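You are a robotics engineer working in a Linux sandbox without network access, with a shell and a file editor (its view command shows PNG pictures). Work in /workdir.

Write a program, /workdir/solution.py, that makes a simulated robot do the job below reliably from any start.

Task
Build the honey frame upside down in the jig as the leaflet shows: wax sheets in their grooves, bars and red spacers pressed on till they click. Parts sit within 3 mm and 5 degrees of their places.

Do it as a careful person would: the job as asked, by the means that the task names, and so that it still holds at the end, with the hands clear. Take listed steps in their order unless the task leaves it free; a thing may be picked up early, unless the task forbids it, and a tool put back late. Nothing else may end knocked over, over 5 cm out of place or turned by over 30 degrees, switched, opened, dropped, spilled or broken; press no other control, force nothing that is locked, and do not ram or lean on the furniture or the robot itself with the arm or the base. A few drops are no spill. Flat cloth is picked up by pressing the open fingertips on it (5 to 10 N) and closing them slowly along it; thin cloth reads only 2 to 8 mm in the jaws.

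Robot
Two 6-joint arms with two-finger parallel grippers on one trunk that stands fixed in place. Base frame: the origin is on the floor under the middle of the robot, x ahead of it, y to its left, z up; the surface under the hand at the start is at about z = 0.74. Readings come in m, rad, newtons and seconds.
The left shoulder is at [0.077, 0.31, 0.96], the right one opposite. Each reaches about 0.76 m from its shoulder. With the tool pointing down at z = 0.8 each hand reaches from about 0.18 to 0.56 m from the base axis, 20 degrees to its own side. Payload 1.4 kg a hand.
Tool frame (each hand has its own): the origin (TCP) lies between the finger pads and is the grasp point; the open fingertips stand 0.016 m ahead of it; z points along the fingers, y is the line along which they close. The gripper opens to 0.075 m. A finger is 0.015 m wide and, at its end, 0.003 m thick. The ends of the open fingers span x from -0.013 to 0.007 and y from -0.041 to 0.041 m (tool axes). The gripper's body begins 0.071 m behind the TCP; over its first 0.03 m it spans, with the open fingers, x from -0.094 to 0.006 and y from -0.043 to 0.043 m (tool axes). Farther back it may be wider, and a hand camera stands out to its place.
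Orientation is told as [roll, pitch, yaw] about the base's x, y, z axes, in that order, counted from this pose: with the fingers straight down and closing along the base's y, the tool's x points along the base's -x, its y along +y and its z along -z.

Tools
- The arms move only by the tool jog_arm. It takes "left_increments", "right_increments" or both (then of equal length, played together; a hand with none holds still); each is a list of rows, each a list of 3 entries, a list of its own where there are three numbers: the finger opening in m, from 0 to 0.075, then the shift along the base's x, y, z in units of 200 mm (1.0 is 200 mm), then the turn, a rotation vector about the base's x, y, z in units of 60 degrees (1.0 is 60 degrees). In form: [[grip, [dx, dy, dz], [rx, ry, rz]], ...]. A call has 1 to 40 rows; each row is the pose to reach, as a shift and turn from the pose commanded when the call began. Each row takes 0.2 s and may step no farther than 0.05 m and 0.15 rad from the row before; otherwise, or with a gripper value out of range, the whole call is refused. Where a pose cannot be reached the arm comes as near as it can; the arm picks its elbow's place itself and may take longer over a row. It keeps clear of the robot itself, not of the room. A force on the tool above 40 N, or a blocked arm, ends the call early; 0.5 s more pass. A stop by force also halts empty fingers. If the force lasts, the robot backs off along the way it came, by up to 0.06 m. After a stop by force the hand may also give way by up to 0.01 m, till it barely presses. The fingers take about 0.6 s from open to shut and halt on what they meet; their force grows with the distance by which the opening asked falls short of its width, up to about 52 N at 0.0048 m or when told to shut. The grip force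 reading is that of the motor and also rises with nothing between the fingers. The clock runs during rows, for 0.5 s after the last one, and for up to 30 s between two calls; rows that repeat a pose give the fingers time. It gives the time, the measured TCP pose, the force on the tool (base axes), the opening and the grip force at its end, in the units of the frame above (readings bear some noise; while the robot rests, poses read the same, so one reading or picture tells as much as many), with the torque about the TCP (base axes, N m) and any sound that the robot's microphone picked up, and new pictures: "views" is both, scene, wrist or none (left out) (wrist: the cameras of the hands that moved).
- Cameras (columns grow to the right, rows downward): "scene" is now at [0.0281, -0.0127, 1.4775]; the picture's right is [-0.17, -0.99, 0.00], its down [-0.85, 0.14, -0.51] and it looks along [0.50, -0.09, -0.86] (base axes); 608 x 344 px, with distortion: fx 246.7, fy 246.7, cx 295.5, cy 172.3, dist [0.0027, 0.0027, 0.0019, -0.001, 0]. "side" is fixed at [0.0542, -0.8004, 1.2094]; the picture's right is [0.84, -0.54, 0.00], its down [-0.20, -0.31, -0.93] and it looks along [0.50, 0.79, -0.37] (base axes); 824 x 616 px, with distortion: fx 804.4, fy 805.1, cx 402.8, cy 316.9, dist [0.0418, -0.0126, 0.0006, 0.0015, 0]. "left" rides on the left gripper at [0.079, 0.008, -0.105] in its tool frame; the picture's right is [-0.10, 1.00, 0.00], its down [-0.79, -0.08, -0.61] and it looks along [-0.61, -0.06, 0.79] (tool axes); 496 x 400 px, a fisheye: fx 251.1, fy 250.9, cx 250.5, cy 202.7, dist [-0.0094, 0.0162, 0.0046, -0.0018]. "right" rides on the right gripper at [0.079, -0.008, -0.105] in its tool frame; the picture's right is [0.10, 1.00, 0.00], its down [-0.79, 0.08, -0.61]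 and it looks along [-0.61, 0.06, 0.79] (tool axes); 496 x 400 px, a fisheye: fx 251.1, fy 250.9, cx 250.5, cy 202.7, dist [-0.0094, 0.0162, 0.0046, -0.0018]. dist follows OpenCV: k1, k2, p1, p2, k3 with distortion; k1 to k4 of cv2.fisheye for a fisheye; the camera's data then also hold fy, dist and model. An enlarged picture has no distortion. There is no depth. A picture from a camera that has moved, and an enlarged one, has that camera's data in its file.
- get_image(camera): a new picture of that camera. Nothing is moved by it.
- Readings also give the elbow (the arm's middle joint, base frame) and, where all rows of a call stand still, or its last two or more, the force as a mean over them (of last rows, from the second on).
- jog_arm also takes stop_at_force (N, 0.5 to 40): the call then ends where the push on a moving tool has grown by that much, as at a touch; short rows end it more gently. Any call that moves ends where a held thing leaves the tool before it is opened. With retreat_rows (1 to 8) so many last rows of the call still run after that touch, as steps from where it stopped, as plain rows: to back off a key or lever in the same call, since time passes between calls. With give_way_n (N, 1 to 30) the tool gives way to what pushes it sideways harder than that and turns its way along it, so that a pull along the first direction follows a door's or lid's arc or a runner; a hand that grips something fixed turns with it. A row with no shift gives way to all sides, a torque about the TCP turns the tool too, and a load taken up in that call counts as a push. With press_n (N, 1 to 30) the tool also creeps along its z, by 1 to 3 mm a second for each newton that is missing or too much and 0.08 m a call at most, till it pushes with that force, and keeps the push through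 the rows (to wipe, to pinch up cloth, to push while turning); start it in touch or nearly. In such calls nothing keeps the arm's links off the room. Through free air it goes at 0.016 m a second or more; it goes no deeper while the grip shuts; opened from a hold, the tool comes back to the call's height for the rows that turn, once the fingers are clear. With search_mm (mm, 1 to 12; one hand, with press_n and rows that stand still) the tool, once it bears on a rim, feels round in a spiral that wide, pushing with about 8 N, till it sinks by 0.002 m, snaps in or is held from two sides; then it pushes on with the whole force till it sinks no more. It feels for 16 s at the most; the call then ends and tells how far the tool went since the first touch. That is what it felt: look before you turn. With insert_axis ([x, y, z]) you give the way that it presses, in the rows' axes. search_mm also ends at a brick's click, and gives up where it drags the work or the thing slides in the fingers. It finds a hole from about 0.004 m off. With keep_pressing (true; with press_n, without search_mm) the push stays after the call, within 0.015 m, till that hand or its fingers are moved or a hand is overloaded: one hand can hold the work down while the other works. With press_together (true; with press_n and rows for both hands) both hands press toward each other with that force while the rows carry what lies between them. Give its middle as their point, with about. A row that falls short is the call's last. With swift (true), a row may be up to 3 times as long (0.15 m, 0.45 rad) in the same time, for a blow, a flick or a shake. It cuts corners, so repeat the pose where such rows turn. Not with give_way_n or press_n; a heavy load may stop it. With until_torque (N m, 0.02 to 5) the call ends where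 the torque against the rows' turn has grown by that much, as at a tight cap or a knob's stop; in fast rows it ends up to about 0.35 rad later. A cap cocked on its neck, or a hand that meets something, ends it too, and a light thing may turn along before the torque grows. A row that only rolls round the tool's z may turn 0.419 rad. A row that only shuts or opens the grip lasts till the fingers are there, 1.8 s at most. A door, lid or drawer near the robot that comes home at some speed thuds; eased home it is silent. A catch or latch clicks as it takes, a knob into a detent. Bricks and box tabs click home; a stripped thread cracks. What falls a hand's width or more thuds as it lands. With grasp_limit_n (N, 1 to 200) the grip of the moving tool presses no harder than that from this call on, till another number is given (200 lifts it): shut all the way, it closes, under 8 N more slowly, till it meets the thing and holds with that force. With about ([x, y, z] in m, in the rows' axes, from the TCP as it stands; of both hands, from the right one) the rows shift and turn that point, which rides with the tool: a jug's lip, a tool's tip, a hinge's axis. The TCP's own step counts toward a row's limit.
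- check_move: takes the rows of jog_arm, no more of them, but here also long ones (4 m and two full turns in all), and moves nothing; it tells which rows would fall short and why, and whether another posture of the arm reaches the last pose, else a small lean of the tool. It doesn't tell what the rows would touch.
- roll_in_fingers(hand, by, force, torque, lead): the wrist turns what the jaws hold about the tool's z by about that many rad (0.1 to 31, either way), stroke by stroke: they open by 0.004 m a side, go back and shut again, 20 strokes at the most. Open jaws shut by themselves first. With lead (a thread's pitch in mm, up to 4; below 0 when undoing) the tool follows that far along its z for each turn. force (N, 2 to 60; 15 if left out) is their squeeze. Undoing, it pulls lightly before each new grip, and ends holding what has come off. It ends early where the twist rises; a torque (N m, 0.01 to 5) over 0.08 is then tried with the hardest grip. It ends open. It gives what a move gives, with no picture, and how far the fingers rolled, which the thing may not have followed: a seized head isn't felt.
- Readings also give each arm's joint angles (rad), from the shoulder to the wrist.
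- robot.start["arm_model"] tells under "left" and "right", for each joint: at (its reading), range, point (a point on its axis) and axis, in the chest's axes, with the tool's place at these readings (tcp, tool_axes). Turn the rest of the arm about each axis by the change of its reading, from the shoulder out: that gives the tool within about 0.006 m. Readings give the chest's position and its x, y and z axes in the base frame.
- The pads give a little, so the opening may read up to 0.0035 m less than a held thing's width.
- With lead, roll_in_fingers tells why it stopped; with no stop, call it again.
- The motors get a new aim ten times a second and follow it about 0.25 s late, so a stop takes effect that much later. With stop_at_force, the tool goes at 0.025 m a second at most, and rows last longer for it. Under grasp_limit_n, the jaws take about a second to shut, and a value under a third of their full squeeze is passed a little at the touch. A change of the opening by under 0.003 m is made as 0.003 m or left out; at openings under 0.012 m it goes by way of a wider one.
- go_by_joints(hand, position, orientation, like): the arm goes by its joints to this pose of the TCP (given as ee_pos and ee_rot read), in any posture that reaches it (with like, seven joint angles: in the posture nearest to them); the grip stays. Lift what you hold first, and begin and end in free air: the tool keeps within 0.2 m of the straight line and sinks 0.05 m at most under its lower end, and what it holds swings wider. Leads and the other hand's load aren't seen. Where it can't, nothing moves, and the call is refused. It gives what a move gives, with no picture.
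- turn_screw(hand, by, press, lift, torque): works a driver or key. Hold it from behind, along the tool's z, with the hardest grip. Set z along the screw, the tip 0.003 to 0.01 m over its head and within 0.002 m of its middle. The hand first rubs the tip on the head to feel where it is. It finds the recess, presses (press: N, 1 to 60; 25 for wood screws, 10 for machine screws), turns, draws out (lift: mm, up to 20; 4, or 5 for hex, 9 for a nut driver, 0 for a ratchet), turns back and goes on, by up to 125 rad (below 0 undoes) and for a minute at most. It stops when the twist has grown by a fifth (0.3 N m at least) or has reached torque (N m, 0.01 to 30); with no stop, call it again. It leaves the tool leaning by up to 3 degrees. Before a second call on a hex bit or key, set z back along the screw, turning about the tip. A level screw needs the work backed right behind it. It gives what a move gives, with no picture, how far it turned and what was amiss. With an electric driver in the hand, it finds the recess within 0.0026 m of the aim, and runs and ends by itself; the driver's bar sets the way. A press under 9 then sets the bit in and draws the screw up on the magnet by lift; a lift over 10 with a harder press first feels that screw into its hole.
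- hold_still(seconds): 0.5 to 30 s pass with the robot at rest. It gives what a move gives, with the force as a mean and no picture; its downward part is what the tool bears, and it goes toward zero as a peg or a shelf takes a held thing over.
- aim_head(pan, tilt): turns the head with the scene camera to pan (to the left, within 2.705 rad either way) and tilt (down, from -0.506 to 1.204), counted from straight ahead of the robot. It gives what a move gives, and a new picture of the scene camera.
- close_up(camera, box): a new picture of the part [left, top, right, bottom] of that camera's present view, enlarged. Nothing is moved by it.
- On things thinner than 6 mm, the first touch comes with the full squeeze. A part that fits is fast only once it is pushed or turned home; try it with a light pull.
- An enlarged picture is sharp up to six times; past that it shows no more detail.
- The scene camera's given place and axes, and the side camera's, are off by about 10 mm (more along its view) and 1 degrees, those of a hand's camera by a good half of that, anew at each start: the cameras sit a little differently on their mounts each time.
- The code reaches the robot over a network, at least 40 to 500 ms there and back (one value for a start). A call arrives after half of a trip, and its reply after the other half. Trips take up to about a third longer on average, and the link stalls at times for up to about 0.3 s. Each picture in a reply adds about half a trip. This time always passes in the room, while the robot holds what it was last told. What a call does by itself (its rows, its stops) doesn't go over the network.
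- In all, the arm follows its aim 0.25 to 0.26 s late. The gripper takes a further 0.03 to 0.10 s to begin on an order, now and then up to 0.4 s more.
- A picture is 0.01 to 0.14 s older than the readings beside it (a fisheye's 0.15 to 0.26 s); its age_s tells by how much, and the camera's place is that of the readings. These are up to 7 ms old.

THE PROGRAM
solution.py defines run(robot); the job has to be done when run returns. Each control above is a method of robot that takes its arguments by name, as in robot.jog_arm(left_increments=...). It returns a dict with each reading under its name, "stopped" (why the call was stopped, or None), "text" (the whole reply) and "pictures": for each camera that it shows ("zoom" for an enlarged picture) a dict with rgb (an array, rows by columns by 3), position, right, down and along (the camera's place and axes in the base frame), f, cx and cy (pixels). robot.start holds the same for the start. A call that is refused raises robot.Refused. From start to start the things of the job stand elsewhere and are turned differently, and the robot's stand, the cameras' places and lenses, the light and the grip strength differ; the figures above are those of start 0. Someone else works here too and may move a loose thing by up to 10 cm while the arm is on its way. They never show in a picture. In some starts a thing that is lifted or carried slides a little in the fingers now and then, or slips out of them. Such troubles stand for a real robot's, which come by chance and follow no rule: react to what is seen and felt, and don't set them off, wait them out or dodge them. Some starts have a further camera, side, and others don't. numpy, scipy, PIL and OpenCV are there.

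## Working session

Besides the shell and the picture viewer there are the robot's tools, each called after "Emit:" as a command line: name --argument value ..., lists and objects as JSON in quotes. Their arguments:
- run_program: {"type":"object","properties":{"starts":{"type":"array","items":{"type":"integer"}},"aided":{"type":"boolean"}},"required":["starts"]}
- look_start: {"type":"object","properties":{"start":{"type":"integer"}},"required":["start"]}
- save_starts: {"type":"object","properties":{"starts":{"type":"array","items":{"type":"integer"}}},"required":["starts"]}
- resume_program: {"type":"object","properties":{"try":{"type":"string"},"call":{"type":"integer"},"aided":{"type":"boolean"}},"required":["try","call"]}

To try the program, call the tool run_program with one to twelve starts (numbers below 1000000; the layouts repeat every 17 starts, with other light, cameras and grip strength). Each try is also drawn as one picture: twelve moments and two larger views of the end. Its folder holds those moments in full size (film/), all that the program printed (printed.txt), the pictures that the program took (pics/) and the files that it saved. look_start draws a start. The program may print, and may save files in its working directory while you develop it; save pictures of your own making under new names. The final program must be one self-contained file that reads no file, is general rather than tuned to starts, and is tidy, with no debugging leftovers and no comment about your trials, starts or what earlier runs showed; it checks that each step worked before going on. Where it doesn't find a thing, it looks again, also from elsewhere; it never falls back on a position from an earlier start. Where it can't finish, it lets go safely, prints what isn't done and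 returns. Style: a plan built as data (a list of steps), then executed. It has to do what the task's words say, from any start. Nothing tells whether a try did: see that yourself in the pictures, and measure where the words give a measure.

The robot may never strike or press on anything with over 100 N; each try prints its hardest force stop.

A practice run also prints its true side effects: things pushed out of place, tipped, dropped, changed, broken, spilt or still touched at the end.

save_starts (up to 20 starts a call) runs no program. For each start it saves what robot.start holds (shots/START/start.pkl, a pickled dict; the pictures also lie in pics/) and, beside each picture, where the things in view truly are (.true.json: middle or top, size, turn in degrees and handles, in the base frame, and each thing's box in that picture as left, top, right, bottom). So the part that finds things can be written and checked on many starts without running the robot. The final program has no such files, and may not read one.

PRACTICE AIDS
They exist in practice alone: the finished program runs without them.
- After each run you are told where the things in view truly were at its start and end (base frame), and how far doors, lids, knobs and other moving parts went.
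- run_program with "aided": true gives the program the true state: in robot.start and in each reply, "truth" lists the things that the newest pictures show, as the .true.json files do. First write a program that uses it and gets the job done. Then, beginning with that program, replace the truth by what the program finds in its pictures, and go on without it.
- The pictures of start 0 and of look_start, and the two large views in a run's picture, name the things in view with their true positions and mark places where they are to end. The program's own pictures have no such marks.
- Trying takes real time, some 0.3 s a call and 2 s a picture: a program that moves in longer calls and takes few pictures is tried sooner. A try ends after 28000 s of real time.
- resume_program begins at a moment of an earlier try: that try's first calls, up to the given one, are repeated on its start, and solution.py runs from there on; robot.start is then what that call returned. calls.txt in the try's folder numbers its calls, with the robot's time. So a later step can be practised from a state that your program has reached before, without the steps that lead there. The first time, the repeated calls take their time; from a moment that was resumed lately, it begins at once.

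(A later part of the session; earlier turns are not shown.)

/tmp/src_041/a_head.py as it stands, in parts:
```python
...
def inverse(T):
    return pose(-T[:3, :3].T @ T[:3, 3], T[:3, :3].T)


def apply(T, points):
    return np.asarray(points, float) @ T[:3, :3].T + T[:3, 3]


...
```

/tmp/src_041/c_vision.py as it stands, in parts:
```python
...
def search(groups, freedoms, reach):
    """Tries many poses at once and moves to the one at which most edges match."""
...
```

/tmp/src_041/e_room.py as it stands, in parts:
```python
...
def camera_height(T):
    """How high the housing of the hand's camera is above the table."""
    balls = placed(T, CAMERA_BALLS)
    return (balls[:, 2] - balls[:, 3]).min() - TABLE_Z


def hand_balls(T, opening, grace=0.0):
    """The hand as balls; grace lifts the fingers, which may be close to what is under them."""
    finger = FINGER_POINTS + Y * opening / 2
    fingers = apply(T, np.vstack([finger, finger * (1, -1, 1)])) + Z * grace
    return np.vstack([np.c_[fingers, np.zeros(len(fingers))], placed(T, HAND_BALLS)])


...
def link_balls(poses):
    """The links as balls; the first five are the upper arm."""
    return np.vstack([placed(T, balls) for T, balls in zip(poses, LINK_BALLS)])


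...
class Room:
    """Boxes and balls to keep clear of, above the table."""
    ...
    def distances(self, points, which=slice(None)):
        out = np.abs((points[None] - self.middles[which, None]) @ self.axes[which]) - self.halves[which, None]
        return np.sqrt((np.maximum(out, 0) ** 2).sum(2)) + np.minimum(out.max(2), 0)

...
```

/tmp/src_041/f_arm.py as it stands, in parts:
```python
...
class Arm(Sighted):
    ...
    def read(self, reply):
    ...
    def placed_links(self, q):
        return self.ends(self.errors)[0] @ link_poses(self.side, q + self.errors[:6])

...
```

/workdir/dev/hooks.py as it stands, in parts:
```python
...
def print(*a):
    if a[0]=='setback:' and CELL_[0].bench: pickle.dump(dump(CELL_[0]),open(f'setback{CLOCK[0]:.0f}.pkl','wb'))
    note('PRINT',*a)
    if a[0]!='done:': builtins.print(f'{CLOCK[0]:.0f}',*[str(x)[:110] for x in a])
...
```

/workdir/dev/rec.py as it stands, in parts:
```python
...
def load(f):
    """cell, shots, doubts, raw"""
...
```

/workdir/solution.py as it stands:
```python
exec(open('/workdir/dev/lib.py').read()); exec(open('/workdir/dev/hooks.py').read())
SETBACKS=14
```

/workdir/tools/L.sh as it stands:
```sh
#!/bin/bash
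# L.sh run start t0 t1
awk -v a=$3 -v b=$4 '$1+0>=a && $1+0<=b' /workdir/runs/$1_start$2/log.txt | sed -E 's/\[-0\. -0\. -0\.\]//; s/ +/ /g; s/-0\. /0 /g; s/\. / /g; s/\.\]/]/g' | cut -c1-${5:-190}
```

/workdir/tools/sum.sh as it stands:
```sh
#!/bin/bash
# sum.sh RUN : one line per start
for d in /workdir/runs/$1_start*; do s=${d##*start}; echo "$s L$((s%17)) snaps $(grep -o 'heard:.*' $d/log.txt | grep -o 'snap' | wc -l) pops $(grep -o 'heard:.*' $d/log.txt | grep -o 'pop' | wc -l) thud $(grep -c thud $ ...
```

```bash
cd /workdir; tools/sum.sh 042; tools/L.sh 042 188 880 1345 170
```

```text
182 L12 snaps 7 pops 1 thud 0 done 9 setb 1 via 3 repress 0 noroute 2 leant 0 purch 7 10 10 10 26 35 4 5 6 5  1408.8 END cpu 207
183 L13 snaps 6 pops 0 thud 0 done 9 setb 1 via 2 repress 1 noroute 1 leant 0 purch 7 10 10 10 25 37 4 7 7 6 6  1264.5 END cpu 96
184 L14 snaps 7 pops 1 thud 0 done 9 setb 0 via 1 repress 0 noroute 5 leant 0 purch 5 10 10 4 38 35 4 5 6 6  1191.7 END cpu 109
185 L15 snaps 8 pops 2 thud 0 done 9 setb 0 via 2 repress 1 noroute 0 leant 0 purch 7 10 10 10 20 35 4 6 6 6  1152.2 END cpu 110
186 L16 snaps 7 pops 1 thud 0 done 9 setb 0 via 1 repress 0 noroute 1 leant 0 purch 7 11 10 11 27 37 3 5 5 7  1080.5 END cpu 95
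188 L1 snaps 7 pops 1 thud 0 done 9 setb 5 via 2 repress 10 noroute 1 leant 0 purch 6 10 10 10 26 37 3 5 6 6 5 5 7 5  2334.8 END cpu 344
190 L3 snaps 6 pops 0 thud 0 done 9 setb 1 via 2 repress 0 noroute 5 leant 0 purch 7 10 10 4 26 36 3 7 5 7 5  1416.5 END cpu 153
199 L12 snaps 6 pops 0 thud 0 done 9 setb 2 via 2 repress 0 noroute 4 leant 0 purch 7 7 10 4 4 24 37 3 7 5 5  1398.0 END cpu 154
200 L13 snaps 6 pops 0 thud 0 done 9 setb 0 via 1 repress 0 noroute 1 leant 0 purch 7 10 11 10 23 37 4 4 6 5  1272.7 END cpu 90
201 L14 snaps 6 pops 0 thud 0 done 9 setb 1 via 2 repress 0 noroute 0 leant 0 purch 7 11 11 10 24 38 4 7 6 7 5  1281.0 END cpu 159
202 L15 snaps 6 pops 0 thud 0 done 9 setb 1 via 3 repress 0 noroute 1 leant 0 purch 7 10 10 3 23 37 3 5 4 5 5  1281.0 END cpu 146
203 L16 snaps 6 pops 0 thud 0 done 9 setb 1 via 2 repress 0 noroute 4 leant 0 purch 7 10 10 4 24 36 4 7 5 5  1046.5 END cpu 83
 880.4 part [4 0.1 160.4 0.1 -1 0 ] w8.7 F[4.1 -0.9 1.7]
 882.9 part [3.7 1.1 160.6 0.3 -1 0 ] w8.7 F[6.2 0 3.9]
 885.2 part [-0.8 -2.8 154.6 -0.9 0.2 0.1] [0 0 -1.2] w8.7 F[2.3 -1 1 ]
 887.7 part [0.4 1.2 150.8 0.3 -0.1 0 ] w8.7 F[2.1 -0.6 0.7]
 887.7 == put done purchase 3.5 
 895.2 travel l 1 [0.32 -0.25 0.34 -0.34 0 0 ] [2 -9 1 -1 1 -1] w22.4 F[1.9 0.6 1.6]
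 896.1 aim_here l [-1 1 1 -1 0 1]
 898.0 slide r [-0.9 -0.6 -1.2 -0.4 0.4 0 ] miss1.4 w8.7 F[0.4 -0.7 6.7] push 7
 900.3 slide r [-1.4 -1.9 -2.3 -0.5 0.6 -0.3] miss2.9 w8.7 F[1.7 0.2 11.2] push 13
 902.4 slide r [-2.5 -1.5 -2.9 -0.7 1.1 -0.2] miss3.6 w8.7 F[0.2 0.6 14.9] push 17
 904.5 >> heard: snap
 904.5 slide r [-2.8 -2.8 -3.2 -0.7 1.2 -0.4] miss4.8 w8.7 F[1.9 -0.1 18.2] push 21
 907.9 == press done clicks 4 
 909.3 jaws r 23 w22.7 F[-1.6 0.1 -0.1] 0.0
 912.1 slide r [1 0.5 2.7 0.3 -0.4 -0.2] miss1.4 w22.7 F[0.5 0.3 -0.9]
 912.1 == let_go done 
 912.1 PRINT done: press on the bottom bar
 912.1 ##### spacer SEAT [0 190.3 20.4 0 0 0 ] l1.28@[0,0,12] w37 t30 k0 t5.7
 912.1 off r start [0 0 10] 21 31
 919.9 slide r [1.1 0.2 2.3 0.3 -0.2 0.1] miss1.3 w22.7 F[0.1 0.5 -0.5]
 925.9 travel r 1 [-0.32 -0.25 0.34 -0.34 0 0 ] [-1 -9 -2 0 5 5] w22.7 F[2 -0.3 2.1]
 926.8 aim_here r [3 0 0 0 1 1]
 926.8 off l goal [0 0 10] 19 28
 926.8 off l start [0 0 10] 25 28
 929.0 slide l [0.2 0.2 -1.3 -0.1 0.4 0 ] miss0.5 w59.4 F[0.2 0 -0.8]
 937.8 travel l 2 [-0.96 0.95 -0.19 -0.4 0.16 -0.26] [0 7 -7 8 -6 -3] w59.4 F[-2.4 2.2 1.7]
 937.8 v053 l:0.00/0 d3.6 s:0.00/0 d0.1 | spacer 0.92 0.98/57 [-169 164.1 0 0 0 19.8] mv0.5 f2 t0.1
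 942.2 steady l [-1 1.3 -1.4 0.1 0.2 0 ] miss1.6 w59.4 F[-0.2 2.6 -1 ] sag [0 -1 -3 2 1 0] 4s
 944.3 slide l [-0.9 1.2 1.1 0.3 0.3 0 ] miss1.6 w59.4 F[-1.8 3.2 1.1]
 948.0 steady l [0 1.3 -0.9 0.2 0 0 ] miss1.3 w59.4 F[-1.4 2.4 1 ] sag [-1 -3 -5 3 -1 1] 4s
 950.1 jaws l 0 w36.4 F[-0.3 0.3 -0.3] 35.3
 950.1 == grasp done 
 952.6 slide l [0.3 -1.2 0.8 -0.3 -0.1 0 ] miss1.4 w36.4 F[3 -3.4 -1.2]
 952.6 v054 l:0.92/3 d0.8 s:0.00/0 d0.1 | spacer 0.68 0.85/45 [-168.6 163.3 20.6 1.6 0.6 19.4] mv0.5 f2 t0.1
 952.6 == lift done purchase 5.0 
 952.6 off l goal [0 47 16] 2 30
 952.6 off l start [0 0 10] 20 30
 955.5 slide l [0.9 -1.7 1.4 -0.4 -0.2 0 ] miss2.1 w36.4 F[-1 0.6 -0.8]
 970.6 travel l 3 [-0.08 0.59 0.28 -1.05 -0.48 1.64] [-2 -2 1 -3 7 -0] w36.4 F[-2.7 -0.2 1.2]
 979.1 travel r 2 [1 0.51 0.69 -2.13 -0.55 -1.19] [1 1 1 9 -2 -2] w22.7 F[-2.2 -3.6 1.6]
 979.1 v055 r:0.86/143 d3.1 l:0.75/129 d1.9 s:0.81/199 d2.0 | spacer 0.63 0.83/54 [0 237.5 66.9 0.5 -3.1 179.9] mv2.6 f5 t0.4
 983.7 slide l [-1.6 0 -0.3 -0.1 0.4 0.1] miss1.8 w36.4 F[-1.3 0.8 1.2]
 983.7 v056 r:0.78/189 d0.9 l:0.87/89 d1.5 s:0.74/198 d0.7 | spacer 0.47 0.67/47 [-1.4 192.3 45.5 0.4 -0.8 179.9] mv2.1 f15 t1.4
 989.7 steady l [-0.8 0.2 -0.2 0 0.3 0.1] miss1.0 w36.4 F[0.1 -0.7 0.2] sag [-1 -1 -3 -1 0 -1] 6s
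 989.7 v057 r:0.76/188 d0.5 l:0.79/91 d0.7 s:0.75/176 d0.4 | spacer 0.35 0.62/39 [-0.8 189.7 34.4 0.5 0.1 179.9] mv1.2 f20 t1.8
 994.8 part [-0.6 189.5 27 0.1 -0.2 179.8] w36.4 F[1.6 0.4 -0.1]
 997.1 part [-0.9 190 21 -0.1 -0.1 -180 ] w36.4 F[-2.1 0.1 2 ]
 997.1 == put done purchase 6.0 
1007.4 travel r 2 [-0.32 -0.25 0.34 -0.34 0 0 ] [-1 -8 4 -3 1 2] w22.7 F[-0.4 0.8 -2.1]
1008.3 aim_here r [2 0 0 0 -2 -1]
1010.4 slide l [-0.9 1 -3 0.5 1 0.6] miss2.1 w36.4 F[-0.2 -1.2 5 ] push 7
1012.7 slide l [-1.8 1.5 -5 0.6 1.7 1.2] miss3.7 w36.4 F[3.8 -0.5 8.8] push 13
1015.2 slide l [-2.7 2.1 -6.8 0.7 2 1.3] miss5.0 w36.4 F[5.3 -2.1 11.5] push 17
1018.0 slide l [-4.6 1.4 -8.9 0.9 2.4 1.4] miss6.6 w36.4 F[2.9 -0.9 14.1] push 21
1021.7 slide l [-4.2 1.7 -8.8 0.9 2.6 1.6] miss6.5 w36.4 F[3.1 -0.3 13.3] push 21
1025.8 == press done clicks 4 
1025.8 v058 l:0.82/47 d1.0 s:0.71/207 d0.9 | spacer 0.64 0.74/28 [-0.3 190.3 20.7 0.3 -1 -179.7] mv1.0 f4 t0.4
1028.2 jaws l 50 w50.4 F[0 -0.2 -0.2] 0.0
1031.2 slide l [0.2 -0.5 2.5 -0.2 -0.2 -0.1] miss0.9 w50.4 F[-3.5 0.5 1.1]
1031.2 == let_go done 
1031.2 v059 l:0.70/146 d1.7 s:0.76/252 d0.8 | spacer 0.80 0.88/64 [-0.2 190.5 21.2 -1.8 0.9 -179.9] mv0.9 f4 t0.4
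1031.2 ### press spacer [0 0 14.8] poke l0.80@[-1,-3,22] w0 t15 k5
1031.2 off l goal [0 19 6] 18 32
1031.2 off l start [0 19 6] 16 29
1035.2 slide l [-0.2 -0.1 2.4 -0.2 -0.3 -0.2] miss0.8 w0.0 F[-1.3 -0.9 -0.4]
1037.8 travel l 1 [-0.21 0.7 -0.02 -0.75 -0.24 1.58] [1 -1 3 -3 -1 5] w0.0 F[-4.4 1.1 0.8]
1037.8 v060 l:0.74/156 d2.9 s:0.79/274 d0.4 | spacer 0.83 0.90/44 [-0.3 190.6 21.3 -2.5 1.9 -179.9] mv0.2 f4 t0.4
1040.9 slide l [0.3 -0.2 -1.2 0.2 0.1 -0.3] miss0.5 w0.0 F[-2.3 1 -0.7]
1040.9 v061 l:0.79/82 d0.4 s:0.78/277 d0.4 | spacer 0.72 0.85/33 [-0.4 190.5 21.7 -1.6 1.1 -179.9] mv0.4 f4 t0.4
1044.1 slide l [0.3 0.6 -1.6 0.1 0.1 -0.2] miss0.8 w0.0 F[1.9 0.2 1 ]
1047.8 steady l [0.2 0.3 -1.2 0.1 0.1 0 ] miss0.5 w0.0 F[2 0.3 -0.4] sag [-1 -4 0 -1 -1 -0] 4s
1049.7 slide l [1.5 0.3 0 -0.2 -0.3 0.2] miss1.5 w0.0 F[-2.4 0 3.3]
1051.5 slide l [-1.6 0.2 -2.3 0.5 0.6 0.5] miss1.7 w0.0 F[1.6 0.6 5.4] push 7
1053.6 slide l [-2.9 1.9 -4.3 0.5 1.2 0.9] miss3.7 w0.0 F[2.2 -1 6.4] push 13
1055.9 slide l [-5.9 1.5 -5.7 0.3 2.1 1.5] miss6.4 w0.0 F[5.2 0.9 16.6] push 17
1058.6 slide l [-10.4 8.4 -8.3 1.6 3.7 2.2] miss13.6 w0.0 F[4.1 2.5 20.4] push 21
1062.1 slide l [-12.3 13.4 -11.6 2.4 4.7 3.2] miss18.5 w0.0 F[3.7 5.1 22.4] push 26
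1066.4 slide l [-15 19.1 -15.4 3.6 5.4 3.4] miss24.7 w0.0 F[4.4 5.1 18.9] push 26
1072.4 slide l [-4.9 11.2 -0.4 2.3 1.3 0.2] miss12.2 w0.0 F[-0.9 3.4 -1.1]
1072.4 == press done clicks 4 
1075.1 slide l [0.1 -0.6 4 -0.1 -0.4 -0.1] miss1.3 w0.0 F[-3.3 1.4 -0.7]
1075.1 ### press spacer [0 0 10] l2.50@[0,0,12] w37 t40 k1
1075.1 off l goal [0 19 23] 19 29
1075.1 off l start [0 11 16] 19 28
1077.9 slide l [0.8 0.2 1.5 -0.2 -0.3 -0.3] miss0.9 w59.1 F[0.6 0.1 -0.2]
1080.9 travel l 1 [-0.08 0.65 0.29 -1.12 -0.69 1.65] [0 10 -1 1 2 -6] w59.1 F[3.3 0.2 -1.7]
1080.9 v062 l:0.74/140 d2.7 s:0.71/260 d1.6 | spacer 0.62 0.74/72 [-0.1 190.5 21.9 1.5 -0.3 178 ] mv0.4 f4 t0.4
1084.2 slide l [0.9 0.2 1.9 -0.1 0.1 0.2] miss1.1 w59.1 F[-5.1 -0.1 1.2]
1084.2 v063 l:0.74/123 d3.1 s:0.72/248 d0.7 | spacer 0.83 0.89/53 [0 190.8 21.9 0.9 -0.7 178.3] mv0.3 f4 t0.4
1089.1 steady l [-0.8 -0.2 -0.5 0.1 0.2 -0.1] miss0.9 w59.1 F[1.8 -0.1 -1.3] sag [0 -3 0 -3 -1 0] 5s
1091.5 slide l [2.1 -0.4 7.5 0 -0.4 0 ] miss3.1 w59.1 F[-4.3 0.1 5 ]
1107.6 aim_here l [0 -5 -1 0 -1 -1]
1107.6 steady l [6.2 -1.5 8.8 -0.7 -2.1 -0.4] miss6.9 w59.1 F[2 0.5 -0.5] sag [0 0 0 0 0 0] 16s
1107.6 PRINT setback: the hand does not get to the spacer
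1108.9 jaws l 59 w59.1 F[-0.4 0.4 1.2] 0.1
1110.4 jaws l 73 w72.8 F[-1.9 0.4 3.1] 0.0
1113.2 slide l [-1.8 -0.3 -0.2 0.1 0.5 -0.2] miss1.8 w73.1 F[-1.5 -0.4 -0.5]
1113.2 == let_go done 
1114.5 jaws r 23 w22.7 F[0.3 0.1 0.1] 0.2
1114.5 off l start [1 13 15] 24 28
1117.1 slide l [-0.4 0.1 0.8 0.1 -0.1 0 ] miss0.5 w73.1 F[1.2 -0.4 -0.9]
1123.5 travel l 1 [0.32 -0.25 0.34 -0.34 0 0 ] [3 -3 -3 -1 -2 1] w73.1 F[1.9 -0.3 1.6]
1124.4 aim_here l [-3 0 0 0 -1 3]
1124.4 v064 s:0.75/378 d1.2 | side bar 0.75 0.80/56 [0.5 -173.8 20.7 -0.6 0.2 179.9] mv0.9 f3 t0.2
1124.4 v065 s:0.76/389 d0.0 | wax sheet NOT 0.00 0.00/0 [0.2 86.6 31.8 0.2 0.4 179.9] mv0.0 f9 t0.7
1124.4 find wax sheet scene v066 False False | t0
1124.4 v067 s:0.76/414 d0.0 | wax sheet NOT 0.00 0.00/0 [0.1 -86.9 31.8 0.3 0 179.8] mv0.0 f9 t0.7
1124.4 find wax sheet scene v068 False False | t0
1124.4 ##### spacer SEAT [0 190.3 20.4 0 0 0 ] l1.28@[0,0,12] w37 t50 k1 t6.5
1124.4 off l goal [0 0 10] 24 31
1124.4 off l start [0 0 10] 27 29
1137.7 slide l [-0.4 -0.1 -0.8 -0.2 0.4 -0.1] miss0.4 w58.5 F[-0.8 1 -1.2]
1144.4 travel l 1 [-0.2 0.58 0.27 -1.17 -0.84 -1.34] [1 5 0 0 3 -0] w58.5 F[-1.6 0 0.1]
1144.4 v069 l:0.86/180 d2.5 s:0.72/237 d0.5 | spacer 0.51 0.66/87 [0.1 190.6 21.8 0.1 -0.7 177.7] mv0.2 f12 t1.4
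1150.3 steady l [-1 0.3 -1 0.2 0.3 0 ] miss1.1 w58.5 F[-2.8 -0.6 -0.6] sag [0 0 -1 -1 -2 -1] 6s
1152.6 slide l [-0.4 -1 0.6 -0.1 0.3 -0.3] miss1.0 w58.5 F[-0.1 0.9 2 ]
1164.3 steady l [-0.4 -1.1 0.3 0.1 0.2 -0.1] miss1.2 w58.5 F[0.6 -0.2 -1 ] sag [1 -4 -3 0 -2 -2] 12s
1166.4 jaws l 0 w36.4 F[-0.4 0.2 0 ] 34.9
1166.4 == grasp done 
1174.1 slide l [1 0.2 1.8 -0.1 -0.6 -0.4] miss1.4 w36.4 F[1.5 0.5 -0.4]
1174.1 v070 l:0.85/155 d2.5 s:0.85/233 d0.6 | spacer 0.85 0.92/54 [-1.1 190.5 175.3 -0.7 -0.4 178.1] mv2.4 f4 t0.4
1174.1 == lift done purchase 6.5 
1174.1 off l goal [1 31 25] 2 33
1174.1 off l start [0 0 20] 15 35
1177.8 slide l [-1 0.6 1.4 0 -0.1 0 ] miss1.2 w36.4 F[-2.4 0.6 -2.6]
1183.0 travel l 3 [-0.16 0.54 0.26 -1.1 -0.85 -1.39] [1 -4 -1 0 0 -0] w36.4 F[-0.8 0.4 1.5]
1191.7 travel r 2 [1.18 0.72 0.1 -1.41 -0.92 -0.82] [-1 1 0 13 7 -6] w22.7 F[-1.4 -3.5 1.6]
1191.7 v071 r:0.82/144 d3.1 l:0.88/192 d1.8 s:0.73/206 d0.7 | spacer 0.66 0.78/68 [2.8 222.4 75.7 0 1.5 -179.9] mv1.2 f5 t0.7
1196.4 slide l [0.5 -0.1 0.2 0.1 -0.1 0 ] miss0.6 w36.4 F[-0.1 -0.2 0.9]
1196.4 v072 r:0.71/177 d1.9 l:0.83/165 d1.0 s:0.70/203 d0.3 | spacer 0.51 0.57/46 [1.3 190.6 46.7 -0.3 -0.1 179.8] mv1.4 f15 t1.8
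1203.0 steady l [0.8 0.3 0 0 -0.2 0 ] miss0.9 w36.4 F[-0.3 -0.4 -0.5] sag [0 -2 -2 2 -1 -1] 7s
1203.0 v073 r:0.66/169 d0.5 l:0.76/135 d1.5 s:0.70/195 d0.1 | spacer 0.45 0.54/45 [0.3 188.8 35.3 -0.9 1.5 179.6] mv1.8 f20 t2.4 stray spacer 3
1210.2 steady l [-0.9 -0.1 -0.6 0 0 -0.2] miss1.0 w36.4 F[-0.1 -0.9 -1 ] sag [0 -3 -3 1 -1 2] 7s
1212.5 part [0.2 190.8 28.2 -0.3 0.2 -179.9] w36.4 F[-0.5 -0.5 0.6]
1214.8 part [-0.4 190.1 21.7 -0.4 -0.2 -180 ] w36.4 F[-0.2 0.7 0.2]
1216.7 part [0.5 190.2 21.5 -0.2 0.1 179.9] w36.4 F[0.4 -0.4 -0.3]
1216.7 == put done purchase 6.4 
1225.7 travel r 2 [-0.32 -0.25 0.34 -0.34 0 0 ] [0 -4 -3 -1 1 4] w22.7 F[3.8 -0.6 1.9]
1226.6 aim_here r [0 0 0 0 -2 -0]
1228.7 slide l [-2.8 0.9 -2.7 0.2 1.2 0.5] miss3.5 w36.1 F[-1 -0.1 4.3] push 7
1231.0 slide l [-4.4 1.6 -4.7 0.6 2 1 ] miss5.8 w36.1 F[4.2 0 8.7] push 13
1233.7 slide l [-5.1 1.8 -6.1 0.7 2.4 1.3] miss6.7 w36.1 F[3.4 -1.8 12 ] push 17
1236.5 slide l [-6.3 1.6 -7.8 0.7 2.8 1.3] miss8.1 w36.1 F[2.4 -1.6 14 ] push 20
1240.2 slide l [-7.9 2.1 -8.9 0.7 3.4 1.5] miss10.0 w36.1 F[5.5 -2 14.1] push 20
1244.3 == press done clicks 4 
1244.3 v074 l:0.73/114 d0.7 s:0.71/234 d1.4 | spacer 0.17 0.43/31 [0.4 190.3 22.1 -0.6 -1.3 -179.5] mv0.7 f48 t5.4
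1251.7 jaws l 50 w50.1 F[-1.4 0.2 0.1] 0.1
1254.7 slide l [2 -0.3 1.8 0 -0.6 -0.2] miss2.1 w50.1 F[1.6 -0.9 -0.7]
1254.7 == let_go done 
1254.7 v075 l:0.86/169 d1.9 s:0.73/236 d0.7 | spacer 0.58 0.63/79 [0.2 190.4 21.8 0.3 -0.9 179.5] mv1.5 f4 t0.5
1254.7 ### press spacer [0 0 14.8] poke l0.82@[-1,-3,22] w0 t15 k10
1254.7 off l goal [28 0 9] 3 31
1254.7 off l start [0 19 6] 16 29
1258.8 slide l [1.3 0.4 2.1 -0.1 -0.1 0.1] miss1.5 w0.0 F[-0.4 -0.6 -0.3]
1266.6 travel l 2 [-0.26 0.83 -0.27 -0.73 -0.25 0.93] [-1 0 1 0 0 -0] w0.0 F[-4.5 2 1.5]
1266.6 v076 l:0.72/183 d2.6 s:0.76/293 d0.4 | spacer 0.70 0.75/71 [-0.6 190.2 23.4 -0.6 -0.4 179.7] mv1.8 f4 t0.4
1269.8 slide l [-0.4 -1.4 -2.1 0 0.3 0.1] miss1.6 w0.0 F[3.2 -1.2 -0.8]
1269.8 v077 l:0.70/192 d1.0 s:0.75/266 d0.4 | spacer 0.74 0.78/69 [0.4 190.7 21.4 0.5 1.1 -179.1] mv2.3 f4 t0.4
1273.0 slide l [0.3 -0.2 1 -0.1 0.2 0 ] miss0.5 w0.0 F[-0.4 0.7 1.5]
1276.8 steady l [-1 1 -0.5 0.2 0.1 0.1] miss1.4 w0.0 F[1.1 -0.1 -0.9] sag [0 -1 -4 1 -2 1] 4s
1278.8 slide l [0.6 0.3 -0.4 0.2 -0.1 -0.1] miss0.7 w0.0 F[3.7 -0.3 1 ]
1280.6 slide l [-2.3 0.5 -2.1 0.4 0.7 0.4] miss2.5 w0.0 F[-2 1.3 4.7] push 7
1282.8 slide l [-2.7 1.3 -4.3 0.6 1.1 0.8] miss3.3 w0.0 F[1.4 -0.7 8.9] push 13
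1285.1 slide l [-3.3 1.6 -5.5 0.6 1.4 1.2] miss4.1 w0.0 F[1.8 -0.1 11.2] push 17
1287.7 slide l [-5.5 1 -7.1 0.3 2.1 2 ] miss6.0 w0.0 F[2.9 0 17.3] push 21
1290.4 slide l [-8.3 1.7 -8.2 0.4 3.1 2.1] miss8.8 w0.0 F[1.3 -2 17.9] push 25
1293.5 slide l [-13.4 2.1 -9.6 0.1 4.7 2.6] miss13.8 w0.0 F[3.1 -0.9 21.9] push 27
1297.4 slide l [-15.4 2.2 -9.9 -0.3 5.2 2.5] miss15.9 w0.0 F[4.4 -0.5 20.7] push 27
1302.4 slide l [-5.2 -1.3 5.3 -0.6 1.5 0 ] miss5.6 w0.0 F[1.9 0.2 0.5]
1302.4 == press done clicks 4 
1305.0 slide l [2.7 -1.8 1.7 -0.2 -0.5 -0.2] miss3.3 w0.0 F[4.8 -0.9 -1.1]
1305.0 ### press spacer [0 0 10] l3.18@[0,0,9] w37 t40 k0
1305.0 off l goal [0 28 9] 18 29
1305.0 off l start [28 0 9] 4 32
1308.0 slide l [0.3 -0.5 0.7 0.1 0.1 0 ] miss0.6 w58.8 F[-2.3 0.5 -0.4]
1312.9 travel l 2 [-0.08 0.67 0.32 -1.21 -0.69 1.65] [1 1 -2 -4 3 -0] w58.8 F[1 0.9 1.6]
1312.9 v078 l:0.73/109 d2.0 s:0.73/261 d1.1 | spacer 0.55 0.70/80 [0 190.2 22 1 -2.6 179 ] mv0.9 f4 t0.4
1316.4 slide l [-0.5 -0.6 -2.6 0.1 -0.1 -0.1] miss1.1 w58.8 F[-0.2 0.7 1.2]
1316.4 v079 l:0.69/125 d1.1 s:0.73/241 d0.6 | spacer 0.73 0.78/54 [0.5 190.3 21.2 -1.8 -1.3 179 ] mv1.0 f4 t0.4
1319.7 slide l [0.3 -2.6 10.6 -1.2 0 -0.3] miss4.1 w58.5 F[-3.4 0.1 8.4]
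1335.8 aim_here l [0 -8 0 4 -2 -2]
1335.8 steady l [5.8 -2.8 11.3 -1.1 -2.2 -0.6] miss7.3 w58.8 F[-0.4 0 -0.5] sag [0 0 0 0 0 0] 16s
1335.8 PRINT setback: the hand does not get to the spacer
1337.1 jaws l 59 w58.8 F[-2.4 -0.1 0.9] 0.1
1338.6 jaws l 73 w72.5 F[-2.8 -0.2 3 ] 0.1
1341.3 slide l [1.4 -0.9 0.5 0.1 -0.3 -0.2] miss1.7 w72.8 F[3.3 0.6 -1.4]
1341.3 == let_go done 
1342.6 jaws r 23 w22.7 F[0.3 -0.1 0.1] 0.1
1342.6 off l start [0 19 6] 19 27
1345.0 slide l [-0.6 -0.7 0.7 0 -0.1 -0.3] miss0.9 w72.8 F[0 -0.2 -1.7]
```

```bash
cd /workdir; tools/L.sh 042 188 1345 2340 150 | grep "push\|heard\|###\|PRINT\|stopped\|press done\|>>"; for d in runs/03[5-9]_* runs/040_*; do s=${d##*start}; if [ $((s%17)) = 1 ]; then echo "== $d"; grep "push 2\|heard\|### press\|PRINT done.*\(spacer\|bottom\)" $d/log.txt | tail -22 | sed -E 's/ +/ /g' | cut -c1-130; fi; done
```

```text
1352.3 ##### spacer SEAT [0 190.3 20.4 0 0 0 ] l1.78@[0,0,12] w37 t50 k1 t31.4
1472.0 slide l [-1.1 0.9 -2.7 0.4 0.9 0.5] miss2.1 w36.1 F[3.8 -1.1 5.3] push 7
1474.1 slide l [-3.1 1.1 -5 0.6 1.7 1 ] miss4.4 w36.1 F[6 -0.9 9.3] push 13
1476.6 slide l [-3.6 1.5 -6.3 0.7 2.4 1.5] miss5.4 w36.1 F[4.2 -2 11.3] push 17
1479.1 slide l [-5.6 2.1 -8.5 0.9 3.2 1.8] miss8.0 w36.1 F[4.7 -1.7 13 ] push 20
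1482.8 slide l [-5 1.3 -8 0.8 3.2 1.8] miss7.1 w36.1 F[4.1 -1.2 13 ] push 20
1487.0 == press done clicks 4 
1497.6 ### press spacer [0 0 14.8] poke l0.86@[-2,-3,22] w0 t25 k21
1526.9 slide l [-0.5 1.5 -1.7 0.4 0.6 0.5] miss1.7 w0.6 F[4.6 -0.1 6.1] push 7
1529.0 slide l [-3.2 1.1 -4.2 0.6 1.4 1 ] miss3.6 w0.6 F[-2.3 1.7 9.4] push 13
1531.3 slide l [-2.6 1.2 -5.3 0.7 1.7 1.8] miss3.3 w0.3 F[5.3 -0.5 13.1] push 17
1533.8 slide l [-5.3 1.5 -6.5 0.9 2.6 2.2] miss5.8 w0.3 F[2.7 -0.1 17.7] push 21
1536.6 slide l [-8.9 3.1 -8.4 0.8 3.9 2.8] miss9.8 w0.3 F[5.4 1 21 ] push 25
1539.6 >> stopped in row 12 (left hand): the force on the tool passed its limit at 40 N (the readings are from after the stop); the commanded pose is 
1544.6 == press done clicks 4 
1547.4 ### press spacer [0 0 10] l3.49@[0,0,12] w37 t40 k1
1579.3 PRINT setback: the hand does not get to the spacer
1592.7 ##### spacer SEAT [0 190.3 20.4 0 0 0 ] l2.20@[0,0,12] w37 t55 k0 t56.0
1712.3 slide l [-2.3 -0.2 -2.4 -0.1 0.9 0.4] miss2.7 w40.6 F[2.1 -0.5 4.6] push 7
1714.8 slide l [-4.3 1 -5.4 0.1 2 1 ] miss5.5 w40.6 F[2.3 -1.7 7.7] push 13
1717.6 slide l [-5.7 0.3 -6.2 0 2.5 1.2] miss7.0 w40.6 F[4.8 -0.4 9.7] push 16
1720.9 slide l [-5.5 1.2 -6.3 0 2.8 1.6] miss7.0 w40.6 F[5.5 -1.2 10.2] push 16
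1725.3 == press done clicks 4 
1732.3 ### press spacer [0 0 14.8] poke l0.95@[-2,-4,22] w0 t35 k22
1760.8 slide l [-0.5 0.3 -2.1 0.5 0.9 0.6] miss0.9 w0.0 F[3.1 0.1 5.2] push 7
1762.9 slide l [-1.8 1.2 -4.1 0.8 1.8 1.6] miss2.5 w0.0 F[4.5 1.2 10.6] push 13
1765.6 slide l [-2.6 1.2 -6 1.1 2.7 2.4] miss3.4 w0.0 F[1.8 0.2 12.5] push 17
1768.7 slide l [-3.9 1.9 -7.1 1.3 3.5 2.8] miss4.9 w0.0 F[5.8 0.4 13.3] push 21
1772.0 slide l [-7.9 3.2 -9.1 1.6 5.2 3.4] miss8.9 w0.0 F[0.6 -1.6 15.7] push 26
1777.2 slide l [-14.4 12.6 -14 3.8 7.4 3.8] miss19.6 w0.0 F[3.2 1.3 19 ] push 26
1783.5 == press done clicks 4 
1786.2 ### press spacer [0 0 10] l4.14@[0,0,9] w37 t40 k0
1815.9 PRINT setback: the hand does not get to the spacer
1832.5 ##### spacer SEAT [0 190.3 20.4 0 0 0 ] l1.90@[0,0,12] w37 t30 k1 t39.1
1975.9 slide l [-1.5 1.1 -3 0.8 0.8 0.7] miss2.6 w40.3 F[1.6 -0.1 5.2] push 7
1978.2 slide l [-2 1.7 -5.3 1 1.7 1.5] miss4.1 w40.3 F[1 0.5 8.9] push 13
1981.0 slide l [-2.2 1.6 -6.5 1 2.3 2.1] miss4.6 w40.3 F[4.5 -0.4 11.8] push 17
1983.9 >> heard: snap
1983.9 slide l [-3.6 1.1 -9.1 1.4 3 2.7] miss6.3 w40.3 F[0.2 -1.9 13.3] push 21
1988.2 == press done clicks 5 
1992.5 PRINT done: press on the left spacer
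1992.5 ##### spacer via [-90 0 0 0 0 30] l0.03@[0,0,10] w20 t30 k0 t7.2
2061.2 ##### spacer SEAT [0 -190.3 20.4 0 0 0 ] r0.32@[0,0,12] w37 t35 k0 t0.5
2085.9 PRINT setback: the spacer is not seen where it should be
2102.1 ##### spacer SEAT [0 -190.3 20.4 0 0 0 ] r1.10@[0,0,12] w37 t35 k0 t4.4
2211.0 slide r [0 -1.5 -1.9 -0.9 0.2 0 ] miss1.9 w40.6 F[2.9 -1.5 5.7] push 7
2213.3 slide r [0.3 -2.2 -3.7 -1.1 0.4 -0.2] miss2.9 w40.6 F[2 -0.2 10.9] push 13
2215.6 slide r [0.1 -2.3 -4.4 -1.2 0.3 -0.2] miss3.1 w40.6 F[4.1 -1.5 14.6] push 17
2218.2 slide r [-0.3 -2.7 -5.2 -1.3 0.5 -0.2] miss3.6 w40.6 F[-0.2 0.4 18.9] push 21
2220.7 slide r [-0.4 -4.1 -6.6 -2.3 1.1 -0.6] miss5.6 w40.6 F[-0.1 1.3 22.5] push 25
2223.4 >> heard: snap
2223.4 slide r [-0.4 -3.8 -7.2 -2.6 1.3 -0.8] miss5.5 w40.6 F[1 0.8 25.6] push 28
2227.9 >> heard: pop
2227.9 == press done clicks 5 
2232.4 PRINT done: press on the right spacer
2232.4 ### press spacer [0 0 14.8] poke r0.63@[-1,2,22] w0 t15 k10
2255.6 slide r [-0.4 -1.5 -1.1 -0.5 0.3 -0.2] miss1.6 w0.0 F[3.7 -0.7 5.7] push 7
2257.8 slide r [-1 -1.7 -2.6 -0.6 0.4 -0.3] miss2.1 w0.0 F[1.7 -1.3 11.6] push 13
2259.9 slide r [-1.2 -2.2 -3.1 -0.7 0.4 -0.5] miss2.7 w0.0 F[-0.6 -0.4 14 ] push 17
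2262.0 slide r [-1.7 -1.9 -3.5 -0.8 0.6 -0.4] miss2.7 w0.0 F[-1.2 0.5 17.6] push 21
2264.1 slide r [-2.4 -3.2 -4.2 -1.4 0.8 -0.5] miss4.2 w0.0 F[0.8 0.5 23.8] push 25
2266.6 slide r [-5 -2.9 -6 -1.8 1.4 -0.5] miss6.0 w0.0 F[0.7 1.3 20 ] push 30
2269.4 slide r [-5.2 -2.9 -5.8 -1.8 1.4 -0.4] miss6.2 w0.0 F[-0.8 0.4 29.4] push 30
2273.1 == press done clicks 5 
2275.6 ### press spacer [0 0 10] r0.58@[0,0,12] w37 t30 k1
2302.5 slide r [-0.8 -0.6 -1.7 -0.5 0.5 -0.2] miss1.4 w36.4 F[-2 1 7.4] push 7
2304.8 slide r [-0.8 -1.6 -2.7 -0.7 0.6 -0.5] miss2.5 w36.4 F[-1.6 1 11.4] push 13
2307.1 >> heard: snap
2307.1 slide r [-0.9 -1.7 -4.1 -0.9 0.9 -0.6] miss2.9 w36.4 F[1 0.4 14.2] push 17
2310.7 == press done clicks 6 
== runs/035_start86
 691.1 >> heard: snap
 691.1 slide l [-3.4 -3. -7.2 -1.3 1. -0.3] miss5.6 w36.5 F[3.7 -0.2 15. ] push 21
 698.2 PRINT done: press on the left spacer
== runs/040_start154
 383.1 ### press side bar [0. 0. 0.] r0.28@[0,0,80] w9 t5 k0
 426.4 >> heard: snap
 551.4 >> heard: snap
 647.9 >> heard: snap
 647.9 slide l [-3.4 -0.6 -6.8 -0.5 1.1 0.1] miss5.8 w8.4 F[-1.2 0.9 13.9] push 21
1009.2 >> heard: snap
1016.8 PRINT done: press on the bottom bar
1125.4 slide l [-3.7 2. -7.8 0.8 1.9 1.4] miss5.9 w36.5 F[2.6 -0.7 14.9] push 21
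1128.2 >> heard: snap
1128.2 slide l [-4.5 3. -10.3 0.9 2.5 1.7] miss7.6 w36.5 F[2.5 -0.9 16.3] push 24
1132.6 >> heard: pop
1137.0 PRINT done: press on the left spacer
1137.0 ### press spacer [0. 0. 14.8] poke l0.65@[-2,-2,22] w0 t15 k5
1170.6 slide l [-2. 1.4 -6.4 0.6 0.6 0.3] miss3.1 w0.0 F[2.6 1.9 15.4] push 21
1173.2 slide l [-2.6 2.4 -7.8 0.5 0.7 0.5] miss4.2 w0.0 F[3.5 -0.7 20.2] push 25
1185.3 ### press spacer [0. 0. 10.] l1.33@[0,0,12] w37 t25 k0
1220.9 >> heard: snap
1220.9 slide l [-3.5 2.2 -8.7 0.7 1.8 1.4] miss5.9 w36.5 F[3.7 -1.5 13.7] push 21
1428.3 slide r [-1. -2.9 -5.5 -1.7 0.2 0.1] miss4.0 w36.5 F[-1.4 0.8 18.4] push 21
1430.9 >> heard: snap
1430.9 slide r [-0.8 -3.4 -6.7 -2.1 0.3 0.2] miss4.8 w36.5 F[3.5 -0.9 21.4] push 25
1439.7 PRINT done: press on the right spacer
```

```bash
cd /workdir; cat > /tmp/pstat.py <<'EOF'
import glob,re,sys
rows=[]
for f in sorted(glob.glob('runs/0[34]*_*/log.txt')):
    run=f.split('/')[1]
    if run[:3]<sys.argv[1]: continue
    mode=None; pushes=[]; snap=None; hold=''; side=''
    for l in open(f):
        if '##### ' in l: mode='first' if 'spacer SEAT' in l else None; hold=l.split(']',1)[1].strip() if mode else ''; pushes=[]; snap=None; pop=False
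        elif '### press' in l: mode=('poke' if 'poke' in l else 'regrip') if 'spacer' in l else None; hold=l.split(']',1)[1].replace('poke','').strip(); pushes=[]; snap=None; pop=False
        elif mode and 'heard' in l:
            if 'snap' in l and snap is None: snap=len(pushes)
            if 'pop' in l: pop=True
        elif mode and ' push ' in l and 'slide' in l:
            m=re.search(r'slide (\w) \[(.*?)\].*F\[(.*?)\] push (\d+)',l)
            if int(m.group(4))>=7: pushes.append((int(m.group(4)),float(m.group(3).split()[2]),[float(x) for x in m.group(2).split()]))
        elif mode and 'press done' in l and pushes:
            s=int(run.split('start')[1])
            rows.append((mode,snap is not None,pop,run,s%17,hold,pushes[-1][0],max(p[1] for p in pushes),pushes[-1][2])); pushes=[]; snap=None
for mode in ('first','regrip','poke'):
    for arm in 'lr':
        R=[r for r in rows if r[0]==mode and r[5].startswith(arm)]
        print(mode,arm,len(R),'snap',sum(r[1] for r in R),'pop',sum(r[2] for r in R), 'F at snap',sorted(round(r[7]) for r in R if r[1]))
for r in rows:
    if r[0]!='first' or not r[1]: print(r[0],'SNAP' if r[1] else '----','pop'*r[2],r[3],'L%d'%r[4],r[5][:34],r[6],r[7],r[8][:3])
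EOF
python3 /tmp/pstat.py 033
```

```text
first l 73 snap 64 pop 2 F at snap [12, 12, 13, 13, 13, 13, 13, 14, 14, 14, 14, 14, 14, 14, 14, 14, 14, 14, 14, 14, 14, 15, 15, 15, 15, 15, 15, 15, 15, 16, 16, 16, 16, 16, 16, 16, 16, 16, 16, 16, 16, 16, 16, 16, 17, 17, 17, 17, 17, 17, 17, 17, 17, 18, 18, 18, 18, 18, 18, 18, 19, 19, 19, 20]
first r 68 snap 67 pop 1 F at snap [13, 13, 13, 13, 14, 14, 14, 14, 14, 14, 14, 14, 15, 15, 15, 15, 15, 15, 15, 15, 15, 15, 15, 15, 16, 16, 16, 16, 16, 16, 17, 17, 17, 17, 17, 17, 17, 17, 18, 18, 18, 18, 18, 18, 18, 19, 19, 19, 19, 19, 20, 20, 21, 21, 21, 22, 23, 23, 23, 24, 24, 24, 24, 24, 26, 26, 28]
regrip l 3 snap 2 pop 1 F at snap [14, 17]
regrip r 3 snap 1 pop 0 F at snap [14]
poke l 12 snap 5 pop 0 F at snap [16, 18, 18, 26, 26]
poke r 4 snap 1 pop 0 F at snap [23]
first ----  033_start52 L1 l0.99@[0,0,12] w37 t30 k0 t0.8 23 16.6 [-4.5, 2.4, -9.2]
poke ----  033_start52 L1 l0.69@[-1,-2,22] w0 t15 k9 29 26.2 [-9.5, 2.6, -10.1]
regrip SNAP pop 033_start52 L1 l1.82@[0,0,12] w37 t30 k0 23 17.3 [-6.2, 1.9, -10.7]
poke ----  033_start52 L1 l0.71@[-2,-3,22] w0 t15 k0 30 25.8 [-4.1, 1.5, -10.0]
regrip ----  033_start52 L1 l2.18@[0,0,12] w37 t25 k1 23 17.2 [-5.6, 2.1, -10.1]
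poke ----  033_start52 L1 r0.59@[-1,2,22] w0 t15 k9 30 26.3 [0.1, -2.2, -4.6]
regrip ----  033_start52 L1 r0.58@[0,0,12] w37 t35 k0 29 25.6 [-2.2, -1.7, -6.0]
poke ----  033_start52 L1 r0.59@[-1,2,21] w0 t15 k15 30 26.8 [-1.6, -1.7, -5.3]
regrip ----  033_start52 L1 r1.08@[0,0,13] w37 t35 k0 28 25.2 [-1.1, -3.0, -5.3]
poke SNAP  033_start52 L1 l0.73@[-2,-3,22] w0 t25 k21 25 18.5 [-1.9, 0.5, -8.5]
first ----  037_start105 L3 l0.97@[0,0,12] w37 t25 k0 t1.1 26 23.6 [-2.9, 2.6, -6.5]
poke SNAP  037_start105 L3 l0.65@[1,3,22] w0 t15 k10 21 17.5 [-1.1, 1.2, -4.7]
first ----  037_start118 L16 l0.91@[0,0,12] w37 t30 k0 t0.9 25 21.4 [-2.0, 2.8, -7.2]
poke SNAP  037_start118 L16 l0.65@[-1,-2,22] w0 t15 k10 30 25.5 [-3.3, 3.0, -8.5]
first ----  037_start133 L14 r0.30@[0,0,12] w37 t35 k0 t0.4 29 26.6 [-1.8, -3.8, -8.5]
poke SNAP  037_start133 L14 r0.53@[1,-2,22] w0 t15 k10 25 22.7 [-0.3, -1.2, -5.0]
first ----  040_start151 L15 l0.31@[0,0,12] w37 t35 k0 t0.4 28 26.9 [-1.2, 3.9, -5.2]
poke SNAP  040_start151 L15 l0.60@[1,3,22] w0 t25 k25 17 15.5 [-0.6, 1.9, -3.3]
poke ----  040_start154 L1 l0.65@[-2,-2,22] w0 t15 k5 30 28.0 [-5.5, 1.7, -9.5]
regrip SNAP  040_start154 L1 l1.33@[0,0,12] w37 t25 k0 21 13.7 [-3.5, 2.2, -8.7]
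first ----  042_start183 L13 l0.32@[0,0,12] w37 t35 k0 t0.5 27 24.3 [-3.4, 1.8, -5.6]
poke SNAP  042_start183 L13 l0.61@[-1,-2,22] w0 t15 k10 30 25.6 [-2.4, 2.5, -5.4]
first ----  042_start188 L1 l1.28@[0,0,12] w37 t30 k0 t5.7 21 14.1 [-4.2, 1.7, -8.8]
poke ----  042_start188 L1 l0.80@[-1,-3,22] w0 t15 k5 26 22.4 [-15.0, 19.1, -15.4]
first ----  042_start188 L1 l1.28@[0,0,12] w37 t50 k1 t6.5 20 14.1 [-7.9, 2.1, -8.9]
poke ----  042_start188 L1 l0.82@[-1,-3,22] w0 t15 k10 27 21.9 [-15.4, 2.2, -9.9]
first ----  042_start188 L1 l1.78@[0,0,12] w37 t50 k1 t31.4 20 13.0 [-5.0, 1.3, -8.0]
poke ----  042_start188 L1 l0.86@[-2,-3,22] w0 t25 k21 25 21.0 [-8.9, 3.1, -8.4]
first ----  042_start188 L1 l2.20@[0,0,12] w37 t55 k0 t56.0 16 10.2 [-5.5, 1.2, -6.3]
poke ----  042_start188 L1 l0.95@[-2,-4,22] w0 t35 k22 26 19.0 [-14.4, 12.6, -14.0]
poke ----  042_start188 L1 r0.63@[-1,2,22] w0 t15 k10 30 29.4 [-5.2, -2.9, -5.8]
regrip SNAP  042_start188 L1 r0.58@[0,0,12] w37 t30 k1 17 14.2 [-0.9, -1.7, -4.1]
```

```bash
cd /workdir; ls runs/042_start188/*.pkl | grep setback; cat > /tmp/g1.py <<'EOF'
exec(open('/workdir/dev/rec.py').read())
c,_,_,d=load('runs/042_start188/setback1108.pkl'); a=c.arms[0]; B=inverse(c.bench.T)
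print('q',a.q,'w',a.width); print('tool in bench',(B@a.T)[:3,3]*1e3,(B@a.T)[:3,:3])
hand=hand_balls(a.T,a.width); links=link_balls(a.placed_links(a.q))
for body in [c.bench]+c.parts:
    R=Room([body])
    for n,balls in (('hand',hand),('links',links)):
        D=R.distances(balls[:,:3])-balls[:,3]; k=np.unravel_index(D.argmin(),D.shape)
        if D.min()<0.03: print(body.name,(apply(B,body.T[:3,3])*1e3).round(),n,round(D.min()*1e3,1),'box',k[0],'ball(tool)',(apply(inverse(a.T),balls[k[1],:3])*1e3).round(),'bench',(apply(B,balls[k[1],:3])*1e3).round())
print('cam h',camera_height(a.T))
EOF
python3 /tmp/g1.py; grep -n "^.* 10[23][0-9]\.[0-9] s" runs/042_start188/calls.txt | cut -d: -f2 | tr '\n' ';'; ls runs/042_start188/film; grep -l "resume\|load(" runs/0[23]*/solution.py | tail -5
```

```text
runs/042_start188/setback1108.pkl
runs/042_start188/setback1336.pkl
runs/042_start188/setback1579.pkl
runs/042_start188/setback1816.pkl
runs/042_start188/setback2086.pkl
q [-0.13  0.77  0.28 -1.3  -0.7   1.67] w 0.0591
tool in bench [  6.67 195.74  50.8 ] [[-0.05 -1.   -0.  ]
 [-0.76  0.04 -0.65]
 [ 0.65 -0.03 -0.76]]
bench [0. 0. 0.] hand 9.3 box 6 ball(tool) [-20.  30.  -2.] bench [-22. 214.  38.]
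side bar [  0. 173.  20.] hand 12.6 box 0 ball(tool) [ 7. 30. 16.] bench [-23. 181.  42.]
wax sheet [ 0. 87. 32.] hand 24.5 box 0 ball(tool) [ 7. 30. 16.] bench [-23. 181.  42.]
top bar [ 0.  0. 20.] hand 11.3 box 0 ball(tool) [-14.  30.   5.] bench [-22. 204.  37.]
bottom bar [  0.   0. 150.] hand 25.7 box 0 ball(tool) [  89.    0. -107.] bench [  3. 198. 190.]
spacer [  0. 191.  22.] hand 4.3 box 0 ball(tool) [-4. 30. 16.] bench [-23. 189.  35.]
cam h 0.1778989162491792
440 1021.7 s jog_arm;441 1025.8 s jog_arm;442 1026.0 s close_up;443 1026.3 s close_up;444 1028.2 s jog_arm;445 1031.2 s jog_arm;446 1031.3 s close_up;447 1031.6 s close_up;448 1035.2 s jog_arm;449 1037.8 s jog_arm;450 1038.0 s close_up;451 1038.3 s close_up;00_0s.png
01_52s.png
02_107s.png
03_203s.png
04_340s.png
05_547s.png
06_760s.png
07_995s.png
08_1226s.png
09_1547s.png
10_1911s.png
11_2335s.png
runs/029_start35/solution.py
```

```bash
cd /workdir; python3 - <<'EOF'
import cv2,numpy as np
ims=[cv2.imread(f'runs/042_start188/v0{k}.jpg') for k in (59,61,63)]
w=max(i.shape[1] for i in ims); W=np.vstack([np.pad(i,((0,0),(0,w-i.shape[1]),(0,0))) for i in ims]); print(W.shape); cv2.imwrite('/tmp/a.jpg',W)
EOF
```

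```text
(1488, 1104, 3)
```

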